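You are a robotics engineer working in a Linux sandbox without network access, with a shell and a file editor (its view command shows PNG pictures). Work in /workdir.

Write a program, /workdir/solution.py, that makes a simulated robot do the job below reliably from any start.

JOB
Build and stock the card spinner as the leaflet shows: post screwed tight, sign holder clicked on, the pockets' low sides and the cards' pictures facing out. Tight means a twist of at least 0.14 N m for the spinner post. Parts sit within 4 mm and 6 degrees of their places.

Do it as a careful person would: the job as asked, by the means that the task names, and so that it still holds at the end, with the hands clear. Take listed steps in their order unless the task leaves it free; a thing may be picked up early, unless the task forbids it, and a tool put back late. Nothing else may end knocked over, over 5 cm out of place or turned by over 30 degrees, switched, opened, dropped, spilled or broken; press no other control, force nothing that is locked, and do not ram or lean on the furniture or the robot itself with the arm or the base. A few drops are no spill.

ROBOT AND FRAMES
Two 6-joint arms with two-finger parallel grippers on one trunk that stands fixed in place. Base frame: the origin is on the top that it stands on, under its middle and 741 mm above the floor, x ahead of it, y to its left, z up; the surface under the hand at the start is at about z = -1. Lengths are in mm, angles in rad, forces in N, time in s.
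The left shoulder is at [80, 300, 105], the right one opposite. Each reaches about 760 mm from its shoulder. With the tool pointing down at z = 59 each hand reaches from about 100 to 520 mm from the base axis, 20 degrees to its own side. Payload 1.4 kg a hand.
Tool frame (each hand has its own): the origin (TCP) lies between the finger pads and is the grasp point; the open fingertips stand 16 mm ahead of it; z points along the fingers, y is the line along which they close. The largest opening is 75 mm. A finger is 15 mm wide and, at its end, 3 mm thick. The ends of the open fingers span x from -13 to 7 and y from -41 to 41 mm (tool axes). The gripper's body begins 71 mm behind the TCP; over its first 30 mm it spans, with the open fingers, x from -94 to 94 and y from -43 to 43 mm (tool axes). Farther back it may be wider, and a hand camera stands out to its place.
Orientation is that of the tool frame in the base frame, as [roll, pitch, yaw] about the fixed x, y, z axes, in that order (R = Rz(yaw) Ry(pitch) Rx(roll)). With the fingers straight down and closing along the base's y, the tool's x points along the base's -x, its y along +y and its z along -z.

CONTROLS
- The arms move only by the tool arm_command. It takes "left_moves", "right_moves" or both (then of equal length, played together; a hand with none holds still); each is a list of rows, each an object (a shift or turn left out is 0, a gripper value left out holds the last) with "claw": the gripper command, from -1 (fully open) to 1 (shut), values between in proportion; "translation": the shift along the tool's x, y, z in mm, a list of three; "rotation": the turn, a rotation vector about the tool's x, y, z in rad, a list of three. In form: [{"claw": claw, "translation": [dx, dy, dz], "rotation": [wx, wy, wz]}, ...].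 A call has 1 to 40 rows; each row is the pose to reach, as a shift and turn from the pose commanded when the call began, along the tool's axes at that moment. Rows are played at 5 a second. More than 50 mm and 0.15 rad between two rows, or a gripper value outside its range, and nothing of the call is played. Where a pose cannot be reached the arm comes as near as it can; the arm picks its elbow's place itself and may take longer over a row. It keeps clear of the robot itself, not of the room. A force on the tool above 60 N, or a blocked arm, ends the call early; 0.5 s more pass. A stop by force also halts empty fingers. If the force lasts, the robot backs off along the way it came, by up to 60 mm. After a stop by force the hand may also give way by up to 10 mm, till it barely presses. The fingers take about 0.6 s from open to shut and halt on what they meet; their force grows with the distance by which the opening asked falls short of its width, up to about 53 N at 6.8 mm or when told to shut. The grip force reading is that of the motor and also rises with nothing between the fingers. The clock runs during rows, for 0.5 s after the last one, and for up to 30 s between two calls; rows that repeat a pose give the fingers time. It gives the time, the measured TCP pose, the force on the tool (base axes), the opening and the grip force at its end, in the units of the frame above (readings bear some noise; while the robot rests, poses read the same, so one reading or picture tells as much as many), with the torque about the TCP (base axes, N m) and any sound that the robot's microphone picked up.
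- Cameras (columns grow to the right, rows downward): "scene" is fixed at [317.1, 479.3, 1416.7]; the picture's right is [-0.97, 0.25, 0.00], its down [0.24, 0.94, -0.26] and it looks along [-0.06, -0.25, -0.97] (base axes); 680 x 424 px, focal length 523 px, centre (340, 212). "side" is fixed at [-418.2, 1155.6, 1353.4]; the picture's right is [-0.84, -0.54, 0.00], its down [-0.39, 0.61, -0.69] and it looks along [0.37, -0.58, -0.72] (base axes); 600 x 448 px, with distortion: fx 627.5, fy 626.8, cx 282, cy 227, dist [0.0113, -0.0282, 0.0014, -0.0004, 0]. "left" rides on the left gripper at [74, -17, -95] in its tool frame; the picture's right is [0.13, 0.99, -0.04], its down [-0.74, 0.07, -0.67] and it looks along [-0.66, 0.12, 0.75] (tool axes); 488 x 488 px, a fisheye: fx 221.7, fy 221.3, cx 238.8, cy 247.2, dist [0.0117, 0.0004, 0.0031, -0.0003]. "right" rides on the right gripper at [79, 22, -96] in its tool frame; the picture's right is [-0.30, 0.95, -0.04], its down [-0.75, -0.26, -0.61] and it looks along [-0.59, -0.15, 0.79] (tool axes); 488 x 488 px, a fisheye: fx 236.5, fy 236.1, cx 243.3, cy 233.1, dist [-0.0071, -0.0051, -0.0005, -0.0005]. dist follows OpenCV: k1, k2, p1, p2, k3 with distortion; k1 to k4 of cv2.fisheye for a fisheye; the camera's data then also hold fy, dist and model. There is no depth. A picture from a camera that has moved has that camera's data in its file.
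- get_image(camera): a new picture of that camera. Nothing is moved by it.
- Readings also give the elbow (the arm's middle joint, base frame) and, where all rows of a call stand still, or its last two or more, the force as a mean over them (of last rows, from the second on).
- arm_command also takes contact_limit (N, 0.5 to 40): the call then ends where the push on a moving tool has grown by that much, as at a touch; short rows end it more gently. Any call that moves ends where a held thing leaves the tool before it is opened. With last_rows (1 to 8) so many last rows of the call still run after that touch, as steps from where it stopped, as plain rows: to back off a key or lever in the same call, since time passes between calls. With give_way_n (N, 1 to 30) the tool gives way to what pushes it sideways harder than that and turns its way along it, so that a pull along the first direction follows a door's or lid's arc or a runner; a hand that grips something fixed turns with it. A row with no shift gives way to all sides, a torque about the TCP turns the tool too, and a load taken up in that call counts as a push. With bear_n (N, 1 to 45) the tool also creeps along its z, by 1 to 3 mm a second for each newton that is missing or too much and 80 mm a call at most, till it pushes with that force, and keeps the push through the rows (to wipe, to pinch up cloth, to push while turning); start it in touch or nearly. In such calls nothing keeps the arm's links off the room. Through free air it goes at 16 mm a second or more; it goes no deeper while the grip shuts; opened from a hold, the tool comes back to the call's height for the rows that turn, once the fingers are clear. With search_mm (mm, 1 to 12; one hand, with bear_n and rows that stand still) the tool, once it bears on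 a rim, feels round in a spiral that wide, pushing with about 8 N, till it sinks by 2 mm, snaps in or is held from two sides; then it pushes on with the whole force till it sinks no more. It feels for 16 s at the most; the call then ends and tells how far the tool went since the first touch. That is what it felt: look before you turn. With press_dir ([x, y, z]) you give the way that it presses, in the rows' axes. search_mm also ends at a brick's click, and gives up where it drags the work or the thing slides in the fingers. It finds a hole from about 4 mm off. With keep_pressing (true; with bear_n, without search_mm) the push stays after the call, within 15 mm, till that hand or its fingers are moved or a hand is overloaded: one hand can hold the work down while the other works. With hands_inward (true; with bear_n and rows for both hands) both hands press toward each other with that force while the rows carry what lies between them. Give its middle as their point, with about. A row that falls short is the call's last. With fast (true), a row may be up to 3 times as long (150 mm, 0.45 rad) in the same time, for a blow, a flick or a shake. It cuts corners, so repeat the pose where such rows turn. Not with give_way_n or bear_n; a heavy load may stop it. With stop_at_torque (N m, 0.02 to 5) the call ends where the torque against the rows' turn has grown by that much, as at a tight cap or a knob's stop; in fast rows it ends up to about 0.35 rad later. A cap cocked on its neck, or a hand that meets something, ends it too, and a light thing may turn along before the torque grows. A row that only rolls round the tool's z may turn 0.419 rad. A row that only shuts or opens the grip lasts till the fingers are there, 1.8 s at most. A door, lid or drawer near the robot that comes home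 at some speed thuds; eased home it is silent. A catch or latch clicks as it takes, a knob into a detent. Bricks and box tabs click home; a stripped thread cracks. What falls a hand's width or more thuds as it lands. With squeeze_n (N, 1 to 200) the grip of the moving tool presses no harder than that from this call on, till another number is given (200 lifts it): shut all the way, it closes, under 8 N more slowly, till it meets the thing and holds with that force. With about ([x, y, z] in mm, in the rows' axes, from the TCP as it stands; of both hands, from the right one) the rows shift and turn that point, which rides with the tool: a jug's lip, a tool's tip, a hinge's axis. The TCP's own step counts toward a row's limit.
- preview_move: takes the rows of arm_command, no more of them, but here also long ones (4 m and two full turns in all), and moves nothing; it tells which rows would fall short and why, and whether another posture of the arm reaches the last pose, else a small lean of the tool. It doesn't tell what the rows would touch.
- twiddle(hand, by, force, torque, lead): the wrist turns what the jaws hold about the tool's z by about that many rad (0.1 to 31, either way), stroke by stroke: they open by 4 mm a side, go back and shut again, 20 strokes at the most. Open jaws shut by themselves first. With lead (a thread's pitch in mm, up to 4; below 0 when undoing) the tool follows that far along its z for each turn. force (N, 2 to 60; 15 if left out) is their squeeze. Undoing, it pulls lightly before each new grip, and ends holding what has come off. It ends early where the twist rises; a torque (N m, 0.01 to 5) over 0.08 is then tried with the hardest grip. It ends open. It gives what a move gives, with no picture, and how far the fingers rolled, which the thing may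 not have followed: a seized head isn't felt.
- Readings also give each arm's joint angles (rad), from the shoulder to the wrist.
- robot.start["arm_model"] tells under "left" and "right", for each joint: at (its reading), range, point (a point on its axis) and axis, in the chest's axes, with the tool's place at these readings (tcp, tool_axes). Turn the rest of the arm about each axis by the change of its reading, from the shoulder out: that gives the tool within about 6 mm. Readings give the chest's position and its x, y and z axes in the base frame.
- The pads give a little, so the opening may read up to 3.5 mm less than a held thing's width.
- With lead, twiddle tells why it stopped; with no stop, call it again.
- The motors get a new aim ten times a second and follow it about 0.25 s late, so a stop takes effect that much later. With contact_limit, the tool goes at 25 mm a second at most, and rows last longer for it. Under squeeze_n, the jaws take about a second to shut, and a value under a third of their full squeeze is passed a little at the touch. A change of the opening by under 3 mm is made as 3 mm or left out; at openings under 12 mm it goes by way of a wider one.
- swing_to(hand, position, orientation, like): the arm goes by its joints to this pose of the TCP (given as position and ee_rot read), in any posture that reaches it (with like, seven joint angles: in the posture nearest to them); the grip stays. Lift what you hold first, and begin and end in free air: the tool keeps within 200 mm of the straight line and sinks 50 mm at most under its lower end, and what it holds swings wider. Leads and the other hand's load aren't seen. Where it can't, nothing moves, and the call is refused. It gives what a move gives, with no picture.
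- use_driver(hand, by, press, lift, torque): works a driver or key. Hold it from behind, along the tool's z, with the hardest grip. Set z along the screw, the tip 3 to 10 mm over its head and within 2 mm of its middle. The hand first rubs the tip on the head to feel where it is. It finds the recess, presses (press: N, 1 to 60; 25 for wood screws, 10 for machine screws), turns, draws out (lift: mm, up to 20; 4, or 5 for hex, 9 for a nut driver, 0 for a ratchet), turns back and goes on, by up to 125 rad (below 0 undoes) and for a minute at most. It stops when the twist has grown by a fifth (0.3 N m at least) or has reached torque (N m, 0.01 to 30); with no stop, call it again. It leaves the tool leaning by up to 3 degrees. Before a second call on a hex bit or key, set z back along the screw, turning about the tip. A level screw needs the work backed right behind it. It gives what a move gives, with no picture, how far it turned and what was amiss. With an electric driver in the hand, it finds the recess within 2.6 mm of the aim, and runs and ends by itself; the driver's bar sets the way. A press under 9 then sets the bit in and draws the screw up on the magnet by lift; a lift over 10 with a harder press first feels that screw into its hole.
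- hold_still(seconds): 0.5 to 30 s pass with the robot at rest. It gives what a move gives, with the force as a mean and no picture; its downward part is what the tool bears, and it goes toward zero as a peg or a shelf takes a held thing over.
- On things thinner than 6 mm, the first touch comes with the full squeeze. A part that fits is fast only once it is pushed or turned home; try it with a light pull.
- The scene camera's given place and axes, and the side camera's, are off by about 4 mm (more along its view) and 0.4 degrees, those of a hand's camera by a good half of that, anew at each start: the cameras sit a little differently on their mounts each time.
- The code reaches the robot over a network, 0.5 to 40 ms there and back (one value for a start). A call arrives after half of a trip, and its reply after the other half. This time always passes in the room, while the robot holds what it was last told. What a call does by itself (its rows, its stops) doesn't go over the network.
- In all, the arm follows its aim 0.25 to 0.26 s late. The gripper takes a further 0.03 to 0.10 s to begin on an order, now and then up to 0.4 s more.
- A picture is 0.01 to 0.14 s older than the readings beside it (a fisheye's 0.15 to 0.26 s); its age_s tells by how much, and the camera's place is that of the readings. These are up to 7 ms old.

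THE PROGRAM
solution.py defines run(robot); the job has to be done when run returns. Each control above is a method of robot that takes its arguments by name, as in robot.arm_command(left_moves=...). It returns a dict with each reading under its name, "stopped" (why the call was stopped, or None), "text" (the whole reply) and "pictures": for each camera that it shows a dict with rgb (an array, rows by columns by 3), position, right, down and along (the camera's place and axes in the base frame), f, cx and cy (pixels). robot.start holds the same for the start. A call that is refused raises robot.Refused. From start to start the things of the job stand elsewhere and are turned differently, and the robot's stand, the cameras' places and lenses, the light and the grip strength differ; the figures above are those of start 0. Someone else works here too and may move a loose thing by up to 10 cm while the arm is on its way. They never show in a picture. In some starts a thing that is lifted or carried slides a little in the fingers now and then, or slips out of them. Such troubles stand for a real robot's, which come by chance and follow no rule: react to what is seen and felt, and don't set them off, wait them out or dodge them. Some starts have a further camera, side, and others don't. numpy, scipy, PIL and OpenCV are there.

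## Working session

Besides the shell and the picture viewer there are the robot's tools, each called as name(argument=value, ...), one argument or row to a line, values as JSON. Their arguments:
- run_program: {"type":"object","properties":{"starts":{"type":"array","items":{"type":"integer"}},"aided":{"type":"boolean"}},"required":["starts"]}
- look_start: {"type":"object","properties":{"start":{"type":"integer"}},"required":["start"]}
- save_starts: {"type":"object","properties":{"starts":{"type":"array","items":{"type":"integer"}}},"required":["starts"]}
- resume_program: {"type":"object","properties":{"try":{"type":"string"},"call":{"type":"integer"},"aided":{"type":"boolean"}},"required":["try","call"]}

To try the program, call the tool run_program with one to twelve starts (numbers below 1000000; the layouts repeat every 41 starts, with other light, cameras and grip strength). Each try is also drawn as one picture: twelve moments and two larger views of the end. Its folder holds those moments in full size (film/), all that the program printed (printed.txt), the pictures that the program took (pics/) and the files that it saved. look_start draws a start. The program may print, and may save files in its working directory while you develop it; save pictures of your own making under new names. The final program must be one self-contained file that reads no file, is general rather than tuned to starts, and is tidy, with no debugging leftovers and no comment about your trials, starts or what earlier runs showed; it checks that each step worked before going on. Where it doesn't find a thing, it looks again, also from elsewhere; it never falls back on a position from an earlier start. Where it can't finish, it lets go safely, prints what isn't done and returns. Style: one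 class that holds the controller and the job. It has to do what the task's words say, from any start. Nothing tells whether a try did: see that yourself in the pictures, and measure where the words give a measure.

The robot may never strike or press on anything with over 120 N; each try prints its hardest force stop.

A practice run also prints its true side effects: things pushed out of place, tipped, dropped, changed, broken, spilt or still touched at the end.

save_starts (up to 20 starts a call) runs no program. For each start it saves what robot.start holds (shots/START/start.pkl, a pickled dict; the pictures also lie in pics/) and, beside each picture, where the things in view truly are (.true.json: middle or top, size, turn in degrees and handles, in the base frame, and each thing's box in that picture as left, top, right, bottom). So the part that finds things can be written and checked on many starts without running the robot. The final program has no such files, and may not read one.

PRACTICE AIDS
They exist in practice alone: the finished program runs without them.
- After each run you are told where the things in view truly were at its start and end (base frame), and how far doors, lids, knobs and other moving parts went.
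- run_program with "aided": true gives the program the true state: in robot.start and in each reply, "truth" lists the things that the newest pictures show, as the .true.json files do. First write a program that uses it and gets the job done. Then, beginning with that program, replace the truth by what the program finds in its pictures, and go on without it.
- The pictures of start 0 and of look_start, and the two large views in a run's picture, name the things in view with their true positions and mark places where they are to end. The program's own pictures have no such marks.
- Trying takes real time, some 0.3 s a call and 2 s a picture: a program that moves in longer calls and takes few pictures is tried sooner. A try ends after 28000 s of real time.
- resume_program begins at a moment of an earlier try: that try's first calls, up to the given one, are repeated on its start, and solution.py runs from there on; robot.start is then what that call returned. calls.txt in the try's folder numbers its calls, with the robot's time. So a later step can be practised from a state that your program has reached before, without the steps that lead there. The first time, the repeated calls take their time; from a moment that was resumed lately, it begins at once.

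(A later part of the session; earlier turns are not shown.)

View /workdir/dev/v.png

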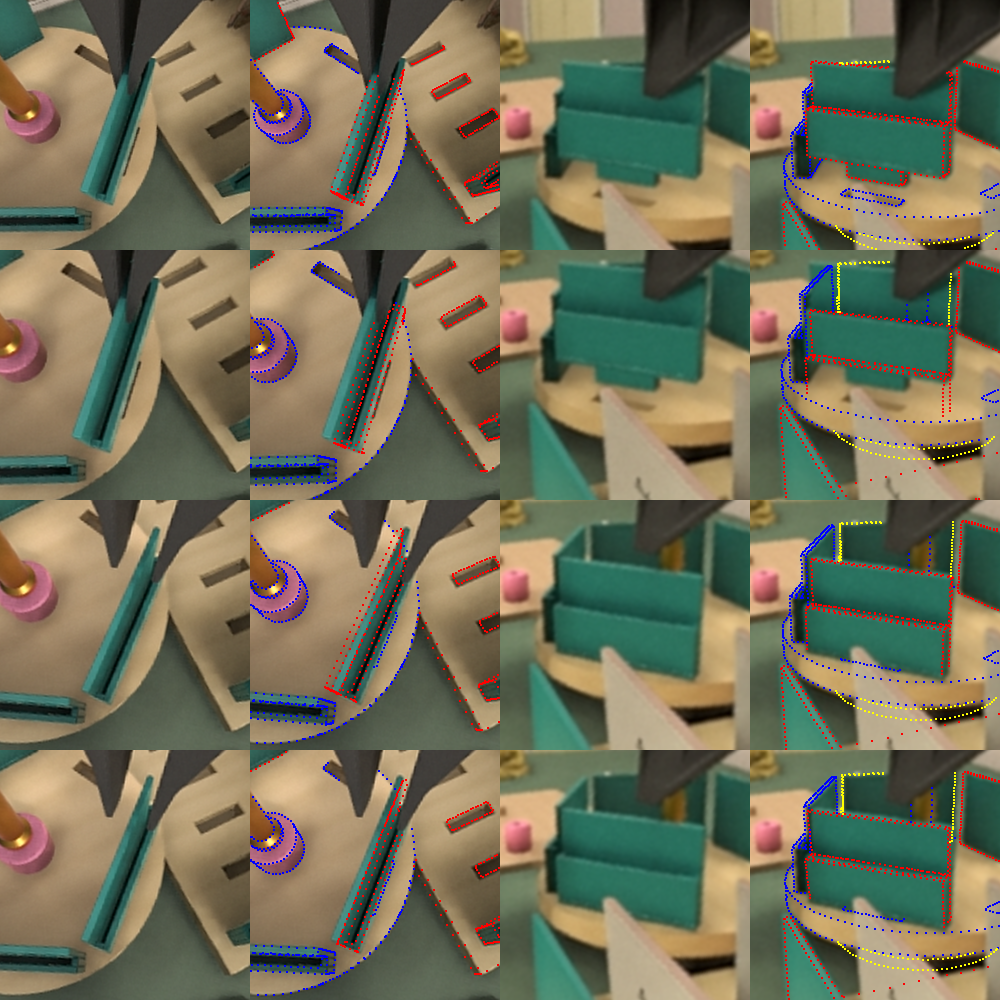

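```bash
cd /workdir && wc -l src/*.py && cat src/q_job.py
```

```text
   291 src/a_geom.py
   194 src/b_shape.py
   204 src/c_fit.py
   115 src/d_parts.py
   206 src/n_ctrl.py
   343 src/o_plan.py
   204 src/p_hand.py
   233 src/q_job.py
   215 src/r_steps.py
    10 src/x_run.py
    63 src/y_dev.py
  2078 total

    # ------------------------------------------------------------------------ handling a part

    def root(self, thing):
        return self.root(thing.on) if thing.on else thing

    def as_one(self, thing):
        """The shape, in a thing's frame, of all that it is joined to, and the other bodies."""
        parts = self.stack(self.root(thing))
        return joined([(part.kind.shape, inverse(thing.pose) @ part.pose) for part in parts]), self.bodies(*parts)

    def refit_stack(self, root, views):
        """Measures where the rack or the spinner stands, and how the turntable is turned, in the
        view that shows it best. Tells whether it is still there."""
        turning = self.turntable.on is root
        base = self.turntable if turning else root
        shape, bodies = self.as_one(base)
        found = [fit([view], shape, base.pose @ turn(2, angle * DEG), [2, 2, 0.3, 0, 0, 0.01 + 0.04 * turning, 0], bodies)
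                 for view in views for angle in (range(-32, 33, 8) if turning else [0])]
        shares = np.array([f.share for f in found]).reshape(len(views), -1).max(1)  #D
        found = max(found, key=lambda each: each.share * max(each.count - 70, 0) ** 0.3
                    * (1 - 0.2 * norm(difference(each.pose, base.pose)[3:])))
        plog('stack', [v.call for v in views], shares, found.share, found.count, 'moved', (difference(found.pose, base.pose) * [1, 1, 1, 57, 57, 57])[[0, 1, 2, 5]].round(1), dev_err(base.kind, found.pose))  #D
        if found.count > 80 and found.share > 0.3:
            self.relocate(root, shift(*difference(found.pose, base.pose)[:3]) @ root.pose)
            self.relocate(base, found.pose)
            return True
        return False

    def refit(self, thing, views):
        """Measures a resting thing afresh, unless it is hidden; tells whether it may still be there."""
        if self.root(thing) is self.foot:
            return self.refit_stack(self.foot, views)
        flat, leaning = len(thing.kind.yaws) > 1 or lean(thing.pose) > 1, thing.kind.name == "card"
        stand = upright(thing.pose[:3, 3], heading(thing.pose))
        found = self.measure(thing, views, [1.2, 1.2, 0.5, 0, 0.03 * leaning, 0.015 * flat, 0], pivot=stand)
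        if found.share > 0.2:
            self.relocate(thing, found.pose)
        return found.share > 0.2 or found.count < 30

    def holds(self, hand, kind):
        """Whether the fingers are as far apart as a kind of part is thick."""
        return max(kind.thickness - 4, 1) < self.arms[hand].gap < kind.thickness + 2.5

    def check_hold(self, hand, kind):
        if not self.holds(hand, kind):
            raise RuntimeError(f"the {kind.name} is not between the fingers")

    def take_hold(self, hand, thing, grip):
        """Grips a thing, after a last look at it."""
        arm, kind = self.arms[hand], thing.kind
        clear = inverse(thing.pose) @ self.way_out(hand, kind, thing.pose, grip, [thing])[1]
        if not self.travel(hand, self.motors(hand, thing.pose @ clear), kind.opening):
            raise RuntimeError(f"there is no way to the {kind.name}")
        if not self.refit(thing, [self.look(hand)]):
            raise RuntimeError(f"the {kind.name} is no longer where it was")
        self.settle(hand, thing.pose @ clear, PAD * UP, 1.5)
        self.glide(hand, [shift(z=4) @ thing.pose @ grip])
        self.settle(hand, thing.pose @ grip, PAD * UP, 0.8)
        self.move_fingers(hand, 0, kind.squeeze)
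        self.check_hold(hand, kind)
        slip = to_vector(inverse(self.tool(hand)) @ thing.pose @ grip)
        arm.held, arm.in_hand = thing, to_pose(slip * [1, 0, 1, 0, 1, 0]) @ inverse(grip)

    def lift(self, hand):
        """Lifts a thing that has just been gripped out of its seat."""
        arm, thing = self.arms[hand], self.arms[hand].held
        thing.on, arm.load = None, thing.kind.weight
        self.glide(hand, [shift(z=thing.kind.rise) @ thing.pose @ inverse(arm.in_hand)], 30)
        self.check_hold(hand, thing.kind)

    def anchor(self, seat, views):
        """Makes views agree on where a seat is, and takes its place as the first of them shows it."""
        root, eye = self.root(seat.on), views[0].pose
        if not self.refit_stack(root, views):
            raise RuntimeError(f"the {root.kind.name} is no longer where it was")
        mouth, (shape, bodies) = seat.on.pose @ seat.pose @ shift(z=seat.depth), self.as_one(seat.on)
        sway = 0.6 + (mouth[2, 3] - root.pose[2, 3] > 150)
        for view, (spread, within) in itertools.product(views, ((2.0, np.inf), (sway, 65))):
            seen = fit([view], shape, seat.on.pose, [spread] * 3 + [0] * 4, bodies, mouth, within)
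            plog('  anchor', view.hand, seen.share, seen.count, difference(seat.on.pose, seen.pose)[:3].round(1))  #D
            view.pose = shift(*difference(seat.on.pose, seen.pose)[:3]) @ view.pose
        back = eye @ inverse(views[0].pose)
        self.relocate(root, back @ root.pose)
        for view in views:
            view.pose = back @ view.pose
        plog('stack own', dev_err(seat.on.kind, seat.on.pose), 'anchor')  #D

    def sight_in(self, hand, seat, hands):
        """Measures the pose of a held thing against its seat, by the cameras of some hands. It may
        have slid and turned in the fingers."""
        arm = self.arms[hand]
        thing, views = arm.held, [self.look(each) for each in hands]
        self.check_hold(hand, thing.kind)
        thing.pose, pads = self.tool(hand) @ arm.in_hand, self.tool(hand) @ shift(z=PAD)
        self.anchor(seat, views)
        if seat.on.kind.name == "pocket":
            seat.on.pose = self.measure(seat.on, views, [0.5, 0.5, 0, 0, 0, 0.015, 0]).pose
        spread = [1.5, 1.0, 1.5, 0.006, 0.025, 0.006 + 0.03 * (thing is self.turntable), 0]
        found = self.measure(thing, views, spread, pivot=pads)
        for most in (16, 48):
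            slides = [shift(z=-drop) @ pads @ turn(1, angle * DEG) @ inverse(pads) @ thing.pose
                      for drop in range(-5, 21, 5) for angle in range(-most, most + 1, 8)]
            slid = self.measure(thing, views, spread, slides, pads)
            found = slid if slid.share > found.share * (1 + 2 / np.sqrt(found.count + 1)) else found
            if found.share > 0.38:
                break
        if found.share < 0.28:
            raise RuntimeError(f"the {thing.kind.name} cannot be made out in the fingers")
        thing.pose, arm.in_hand = found.pose, inverse(self.tool(hand)) @ found.pose

    def seen_from(self, goal, hand):
        """Where a held thing is, in the frame of its goal."""
        return (inverse(goal) @ self.tool(hand) @ self.arms[hand].in_hand)[:3, 3]

    def line_up(self, hand, seat, hands):
        """Brings a held thing just over the mouth of its seat."""
        arm = self.arms[hand]
        hover = seat.pose @ shift(arm.held.kind.stand_off, 0, seat.depth + HOVER)
        for _ in range(3):
            self.sight_in(hand, seat, hands)
            miss = difference(arm.held.pose, seat.on.pose @ hover)
            if norm(miss * [1, 1, 0.3, 30, 30, 30]) < 1.2:
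                break
            tool = seat.on.pose @ hover @ inverse(arm.in_hand)
            joints = self.motors(hand, tool)
            if joint_room(joints) < -0.04 or self.clearance(hand, joints, touching=[arm.held, seat.on]) < -7:
                raise RuntimeError(f"the {arm.held.kind.name} has turned in the fingers")
            self.settle(hand, tool, arm.in_hand[:3, 3], 0.6)

    def enter(self, hand, goal, depth):
        """Lowers a held thing in short steps into the mouth of a seat, which begins a depth over
        the goal. Tells whether it got in, and did not come down on the rim."""
        arm, aim = self.arms[hand], depth + HOVER
        mouth = depth - self.size * (STUD - SPINDLE) * arm.held.kind.on_spindle
        grip, inside = inverse(arm.in_hand), max(mouth - 5, 0.55 * mouth)
        self.glide(hand, [goal @ shift(z=aim + 3) @ grip], 30, squeeze_n=arm.held.kind.squeeze)
        for aim in np.arange(aim, inside - 7, -3):
            self.glide(hand, [goal @ shift(z=aim) @ grip], 20)
            x, y, height = self.seen_from(goal, hand)
            if height - aim > 4.5 or height < inside - 2:
                break
            if aim >= mouth:
                arm.bias = np.clip(arm.bias - 0.5 * goal[:3, :3] @ [x, y, 0], -8, 8)
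                DEV.miss = [round(x, 1), round(y, 1)]  #D
        if height > inside:
            self.play(hand, [arm.aim], press=2 - arm.load)
        plog('PECK', arm.held.kind.name, DEV.miss, self.seen_from(goal, hand).round(1), 'aim', aim, 'mouth', mouth); DEV.miss = []  #D
        return self.seen_from(goal, hand)[2] < inside

    def slide_home(self, hand, goal):
        """Pushes a thing that is in the mouth of its seat down to its goal; tells whether it is well in.
        On the spindle it is held lightly, swayed where it rides on the shoulder, and turned where it binds."""
        arm, kind, binds = self.arms[hand], self.arms[hand].held.kind, 0
        height, press, side = self.seen_from(goal, hand)[2], -arm.load, np.cross(self.tool(hand)[:3, 1], UP)
        well_in = kind.depth - 20 if kind.on_spindle else 5 if arm.held is self.holder else 3
        while press < 9:
            lower = (shift(*side * SWAYS[binds] * (height > well_in)) @ goal @ shift(z=max(height - 7, -2))
                     @ turn(2, 12 * DEG * np.sin(2 * binds)))
            self.glide(hand, [lower @ inverse(arm.in_hand)], 20, press=press,
                       squeeze_n=11 if kind.on_spindle else kind.squeeze)
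            before, height = height, self.seen_from(goal, hand)[2]
            if height < 2.5 and press > 2:
                break
            if kind.on_spindle and before - height < 3.5 and height > 4 and binds < len(SWAYS) - 1:
                binds += 1
                plog('ROCK', height, self.seen_from(goal, hand))  #D
            elif before - height < 2 or height < 2.5:
                press += 2.5
        plog('HOME', self.seen_from(goal, hand).round(1), press)  #D
        return height < well_in

    def insert(self, hand, seat):
        """Carries a held thing to its seat and puts it in, with the other hand watching."""
        arm, thing = self.arms[hand], self.arms[hand].held
        above = seat.on.pose @ seat.pose @ shift(thing.kind.stand_off, 0, self.headroom(seat))
        if not self.travel(hand, self.motors(hand, above @ inverse(arm.in_hand))):
            raise RuntimeError(f"there is no way for the {thing.kind.name}")
        self.check_hold(hand, thing.kind)
        thing.pose = self.tool(hand) @ arm.in_hand
        if not seat.depth:
            self.settle(hand, shift(z=-6) @ above @ inverse(arm.in_hand), arm.in_hand[:3, 3], 1.5)
            self.slide_home(hand, seat.on.pose @ seat.pose)
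            return
        half = min(thing.kind.shape.corners[:, 1].max(), 44) * (thing.kind.name in ("pocket", "card"))
        mouth = apply(seat.on.pose @ seat.pose, [(8, y, seat.depth + 2) for y in (-half, 0, half)])
        avoid = [(self.tool(hand) @ arm.mount)[:3, 3]]
        avoid += [apply(above, (0, y, 80)) for y in (-250, 250) if half]    # a flat thing shows little edge on
        watching = self.aim_camera(OTHER[hand], mouth, 180, self.bodies(), avoid, 0.4)
        for places in SEARCH - [thing.kind.stand_off / 5, 0]:
            self.line_up(hand, seat, (hand, OTHER[hand])[:1 + watching])
            for x, y in places:
                goal = seat.on.pose @ seat.pose @ shift(x, y)
                if self.enter(hand, goal, seat.depth) and self.slide_home(hand, goal):
                    return
                self.check_hold(hand, thing.kind)
            self.glide(hand, [above @ inverse(arm.in_hand)])
        raise RuntimeError(f"the {thing.kind.name} does not go in")

    def let_go(self, hand):
        """Opens the fingers and draws them clear of the thing that they held."""
        arm = self.arms[hand]
        thing, arm.held, arm.load = arm.held, None, 0.0
        self.play(hand, [arm.aim])
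        self.play(hand, [(arm.aim + 2 * arm.joints) / 3])    # so that the hand does not spring when it opens
        pose = self.tool(hand) @ arm.in_hand
        self.move_fingers(hand, thing.kind.opening)
        self.glide(hand, [self.way_out(hand, thing.kind, pose, inverse(arm.in_hand), [thing, thing.on])[1]])

    def is_seated(self, hand, thing, seat):
        """Whether a thing that was let go is all the way down in its seat. If it stands higher or
        askew, its pose is set right; if it is not there at all, that is an error."""
        views = [self.look(each) for each in (hand, OTHER[hand])]
        if seat.depth:
            self.anchor(seat, views)
        spread, leans = [1.5, 1.5, 2, 0.02, 0.02, 0.02, 0], (0, 3, 6) if thing.kind.name == "card" else [0]
        found = self.measure(thing, views, spread, [thing.pose @ turn(1, angle * DEG) for angle in leans])
        others = [self.measure(thing, views, spread, [thing.pose @ shift(z=height) @ turn(1, angle * DEG)
                                                      for height in np.arange(5, seat.depth + 6, 5) for angle in leans])]
        if thing.kind.name in ("pocket", "card"):
            askew = [thing.pose @ shift(z=seat.depth / 2) @ turn(0, along * DEG) @ turn(1, across * DEG)
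                     for along in (-17, -9, 0, 9, 17) for across in (-16, -8, 0, 8, 16)]
            others.append(self.measure(thing, views, [2, 2, 3, 0.05, 0.05, 0.02, 0], askew))
        for other in others:
            found = other if other.share > 1.15 * found.share and other.count > 0.7 * found.count else found
        miss = to_vector(inverse(thing.pose) @ found.pose)
        plog('DONE', thing.kind.name, found.share, found.count, others[-1].share, (to_vector(inverse(thing.pose) @ found.pose) * [1, 1, 1, 57, 57, 57]).round(1), dev_err(thing.kind, thing.pose), self.heard)  #D
        if found.share < 0.2:
            thing.on = None
            raise RuntimeError(f"the {thing.kind.name} is not in its seat")
        seated = miss[2] <= 4 and abs(miss[3]) < 5 * DEG and abs(miss[4]) < (5 + max(leans)) * DEG
        thing.pose = thing.pose if seated else found.pose
        return seated
```

```bash
cd /workdir && cat src/r_steps.py src/x_run.py
```

```text
    # ------------------------------------------------------------------------ the job's steps

    def arc(self, hand, grip):
        """The longest clockwise run of grips, around the post's axis, that a hand can go through."""
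        grips = [turn(2, angle * DEG) @ grip for angle in range(0, -360, -6)]
        axis = shift(*self.post.pose[:3, 3])
        free = [self.strain(hand, axis @ each, self.post.kind.opening, [self.post]) < 4 for each in grips]
        runs = itertools.groupby(zip(free * 2, grips * 2), key=lambda pair: pair[0])
        run = max(([each for _, each in pairs] for reached, pairs in runs if reached), key=len, default=[])
        return run[max(0, len(run) // 2 - 15):][:31]

    def screw_on(self, hand):
        """Turns the held post on its stud, stroke by stroke, till the twist shows that it is tight.
        Where the foot turns along before that, the hand presses it down harder. Tells whether it got tight."""
        arm, post, press, strokes, heights = self.arms[hand], self.post, 4.0, [], []
        seated, arc = post.pose[2, 3], self.arc(hand, shift(z=THREAD / 2) @ inverse(arm.in_hand))
        first = int(np.argmin([norm(difference(grip, self.tool(hand))[3:]) for grip in arc]))
        for _ in range(450 // len(arc)):
            tools = [shift(*post.pose[:3, 3]) @ grip for grip in arc]
            aims = [self.motors(hand, shift(*arm.bias) @ tool) for tool in tools]
            friction = np.median(strokes[1:], 0) if strokes[1:] else np.full(len(arc), np.inf)
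            twists, firm = np.zeros(len(arc)), 0
            for end in range(first // 3 * 3 + 3, len(arc), 3):
                self.play(hand, aims[max(first, end - 2):end + 1], press=press)
                twists[end] = self.reply[hand + "_torque"][2]
                firm = firm + (twists[end] - friction[end]) // TIGHT if twists[end] - friction[end] > TIGHT else 0
                if firm >= 2:
                    break
            strokes.append(twists)
            plog('TWIST', press, twists[3::3])  #D
            self.play(hand, [arm.aim], press=0)
            self.move_fingers(hand, post.kind.opening)
            before, views = self.turntable.pose, [self.look(each) for each in HANDS]
            self.refit_stack(self.foot, views)
            heights.append(self.measure(post, views, [0.5, 0.5, 3, 0, 0, 0, 0]).pose[2, 3] - seated)
            plog('STANDING', heights[-1], heights[0] - heights[-1], tr('post'), tr('foot'))  #D
            if firm >= 2 and heights[-1] < max(heights[0], 0.8 * THREAD) - 0.4 * THREAD:
                return True
            if norm(difference(self.turntable.pose, before)[3:]) > 0.15:
                press = min(press + 6, 16)
            self.play(hand, aims[end::-1], press=0)
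            self.settle(hand, shift(*post.pose[:3, 3]) @ arc[0], PAD * UP, 1.6)
            self.move_fingers(hand, 0)
            first = 0
        return False

    def click_on(self, hand):
        """Presses the held holder down, harder and harder, as far as the wrist can in this posture.
        Tells whether it was heard to snap on."""
        arm = self.arms[hand]
        for press in np.arange(6, min(52, MOST_GIVE / abs(give(hand, arm.aim)).max()), 3):
            if self.heard & CLICKS or not self.play(hand, [arm.aim], press=press):
                break
        plog('PRESS', press, self.seen_from(self.holder.pose, hand), self.heard)  #D
        self.play(hand, [arm.aim], press=0)
        return bool(self.heard & CLICKS)

    def make_fast(self, hand):
        """Screws or clicks a held part on, if it has to be; tells whether it is fast."""
        thing = self.arms[hand].held
        if thing is self.post and thing.on is self.foot:
            return self.screw_on(hand)
        return thing.on is not self.post or self.click_on(hand)

    def spin(self, spun, angle):
        """Turns the turntable, by a pocket or a card on it, or the sign in its cup toward an angle."""
        hand, part, grip, steps = self.plan_spin(spun, angle)
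        if len(steps) < 2:
            raise RuntimeError(f"no hand can turn the {spun.kind.name}")
        plog('SPIN', hand, part.kind.name, angle / DEG, steps[-1] / DEG)  #D
        self.take_hold(hand, part, grip)
        grip = inverse(spun.pose) @ self.tool(hand)
        tools = [spun.pose @ turn(2, step) @ grip for step in steps[-1] * eased(1.5 * len(steps))]
        self.play(hand, [self.motors(hand, shift(*self.arms[hand].bias) @ tool) for tool in tools], press=1.5)
        self.relocate(spun, spun.pose @ turn(2, steps[-1]))
        self.let_go(hand)
        self.refit(spun, [self.look(hand)])

    def swivel(self, hand, seat):
        """Turns the lightly held sign upright in the fingers: its stem's end rests against the side
        of the holder, and the hand pushes on round that point as hard as it takes."""
        arm, goal = self.arms[hand], seat.on.pose @ seat.pose
        grip = swivelled(inverse(arm.in_hand), seat.swivel)
        ahead = unit((goal @ grip @ arm.in_hand - goal)[:3, 3] * [1, 1, 0])
        tool = shift(*(seat.depth - 13) * UP - 16 * self.size * ahead) @ goal @ grip
        length, slant, force = apply(grip, PAD * UP)[2], abs(seat.swivel), 0.5

        def leaning(angle, back=0.0):
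            return shift(*length * (np.cos(angle) - 1) * UP - (length * np.sin(angle) + back) * ahead) @ tool

        if not self.travel(hand, self.motors(hand, leaning(slant, 14))):
            raise RuntimeError("there is no way for the sign")
        self.settle(hand, leaning(slant, 8), PAD * UP, 1.0)
        while slant > -force * DEG and force < 5:
            joints = self.motors(hand, shift(*arm.bias) @ leaning(slant - 3 * DEG))
            way = np.cos(slant / 2) * ahead + np.sin(slant / 2) * UP
            self.play(hand, [joints + force * give(hand, joints, way)] * 2, squeeze_n=2)
            behind = (apply(tool, PAD * UP) - apply(self.tool(hand), PAD * UP)) @ ahead
            before, slant = slant, min(slant, np.arcsin(np.clip(behind / length, -1, 1)))
            force += 0.4 * (before - slant < 2 * DEG)
            plog('SWIVEL', slant / DEG, force)  #D
        arm.in_hand = inverse(swivelled(grip, -np.sign(seat.swivel) * (slant + force * DEG)))
        self.glide(hand, [leaning(slant, 6), shift(z=28) @ leaning(slant, 8)], 30, squeeze_n=self.sign.kind.squeeze)

    def carry_out(self, move):
        """Takes a part to a seat, makes it fast, and checks that it sits there."""
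        hand, thing, seat, fast = move.hand, move.thing, move.seat, False
        plog('MOVE', thing.kind.name, hand, move.cost, 'to', seat.on.kind.name, 'pitch', round(np.arctan2(-move.grip[2, 0], -move.grip[2, 2]) / DEG), apply(move.grip, PAD * UP).round(), 'swivel', round(seat.swivel / DEG), 'call', DEV.calls, 't', self.reply['time_s'])  #D
        if not self.arms[hand].held:
            self.take_hold(hand, thing, move.grip)
            self.lift(hand)
        if seat.swivel:
            self.swivel(hand, seat)
        self.heard.clear()
        self.insert(hand, seat)
        for attempt in range(3):
            if attempt:
                self.park_both()
                hand, grip = self.plan_regrip(thing, hand)
                self.take_hold(hand, thing, grip)
                self.slide_home(hand, seat.on.pose @ seat.pose)
            thing.pose, thing.on = seat.on.pose @ seat.pose, seat.on
            if thing is self.post and seat.on is self.foot:
                thing.pose = thing.pose @ shift(z=-self.size * THREAD)
            fast = fast or self.make_fast(hand)
            self.let_go(hand)
            if self.is_seated(hand, thing, seat) and fast:
                thing.home = self.root(thing) is self.foot
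                break
            if thing.kind.name in ("pocket", "card", "sign"):    # a loose fit is not forced, but put in anew
                thing.on = None
                raise RuntimeError(f"the {thing.kind.name} does not sit right")
        if not seat.depth:
            thing.on = None
        if seat.on.kind.name == "pocket":
            thing.kind = self.kinds["stocked card"]

    def recover(self, thing):
        """After a mishap, takes the arms clear and finds the spinner and a part afresh."""
        for hand, arm in self.arms.items():
            if arm.held and arm.held.on:
                self.let_go(hand)
            elif not (arm.held and self.holds(hand, arm.held.kind)):
                arm.held, arm.load = None, 0.0
                self.move_fingers(hand, min(arm.gap + 14, OPEN))
        self.park_both()
        self.find_again(self.foot)
        if self.root(thing) is not self.foot and not any(arm.held for arm in self.arms.values()):
            self.find_again(self.root(thing))

    def mount(self, parts):
        """Puts all the parts of one kind on the spinner."""
        mishaps = 0
        while waiting := [part for part in parts if self.root(part) is not self.foot]:
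            move = self.next_move(waiting)
            if move.cost == np.inf:
                raise RuntimeError(f"no hand can take the {waiting[0].kind.name} to its place")
            try:
                if move.spin:
                    self.spin(self.spun_for(move.thing), move.spin)
                else:
                    self.carry_out(move)
            except RuntimeError as mishap:
                plog('MISHAP', mishap, 'call', DEV.calls); dev_state(self, 'mishap%d' % DEV.calls)  #D
                mishaps += 1
                if mishaps > MISHAPS:
                    raise
                print(f"Looking again: {mishap}.")
                self.recover(move.thing)
            self.park_both()
            DEV.n += 1; dev_state(self, '%s%d' % (parts[0].kind.name.split()[-1], len(waiting)) + 's' * bool(move.spin))  #D

    def park_both(self):
        for hand in HANDS * 2:
            if not self.arms[hand].held:
                self.park(hand)

    def steps(self):
        """The leaflet's steps, each with its parts."""
        return {"the bearing on the foot": [self.bearing], "the turntable on the bearing": [self.turntable],
                "the post screwed tight": [self.post], "the pockets in their slots": self.pockets,
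                "the cards in the pockets": self.cards, "the holder clicked on": [self.holder],
                "the sign in its holder": [self.sign]}

    def give_up(self):
        """Sets down what a hand still holds, and takes the arms clear."""
        for hand, arm in self.arms.items():
            if arm.held and not arm.held.on and self.holds(hand, arm.held.kind):
                move = self.plan_held(hand, [])
                with contextlib.suppress(RuntimeError):
                    if move.cost < np.inf:
                        self.insert(hand, move.seat)
                pose = self.tool(hand) @ arm.in_hand
                with contextlib.suppress(RuntimeError):
                    self.slide_home(hand, shift(z=self.floor - pose[2, 3]) @ pose)    # till it rests on something
            if arm.held:
                self.let_go(hand)
        self.park_both()

    def build(self):
        """Goes through the steps, and tells what is not done at the end."""
        try:
            self.park_both()
            for parts in self.steps().values():
                self.mount(parts)
                if not all(part.home for part in parts):
                    raise RuntimeError("a part does not go home")
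        except Exception as trouble:    # whatever it is, the hands let go safely
            plog(traceback.format_exc()); dev_state(self, 'fail')  #D
            print(f"Stopping: {trouble}.")
            with contextlib.suppress(RuntimeError, self.robot.Refused):
                self.give_up()
        undone = [step for step, parts in self.steps().items() if not all(part.home for part in parts)]
        print(f"Not done: {', '.join(undone)}." if undone else "The spinner is built and stocked.")


def run(robot):
    job = SpinnerJob(robot)
    try:
        job.survey()
    except (RuntimeError, robot.Refused) as trouble:
        print(f"Nothing is done: {trouble}.")
        return
    job.build()
```

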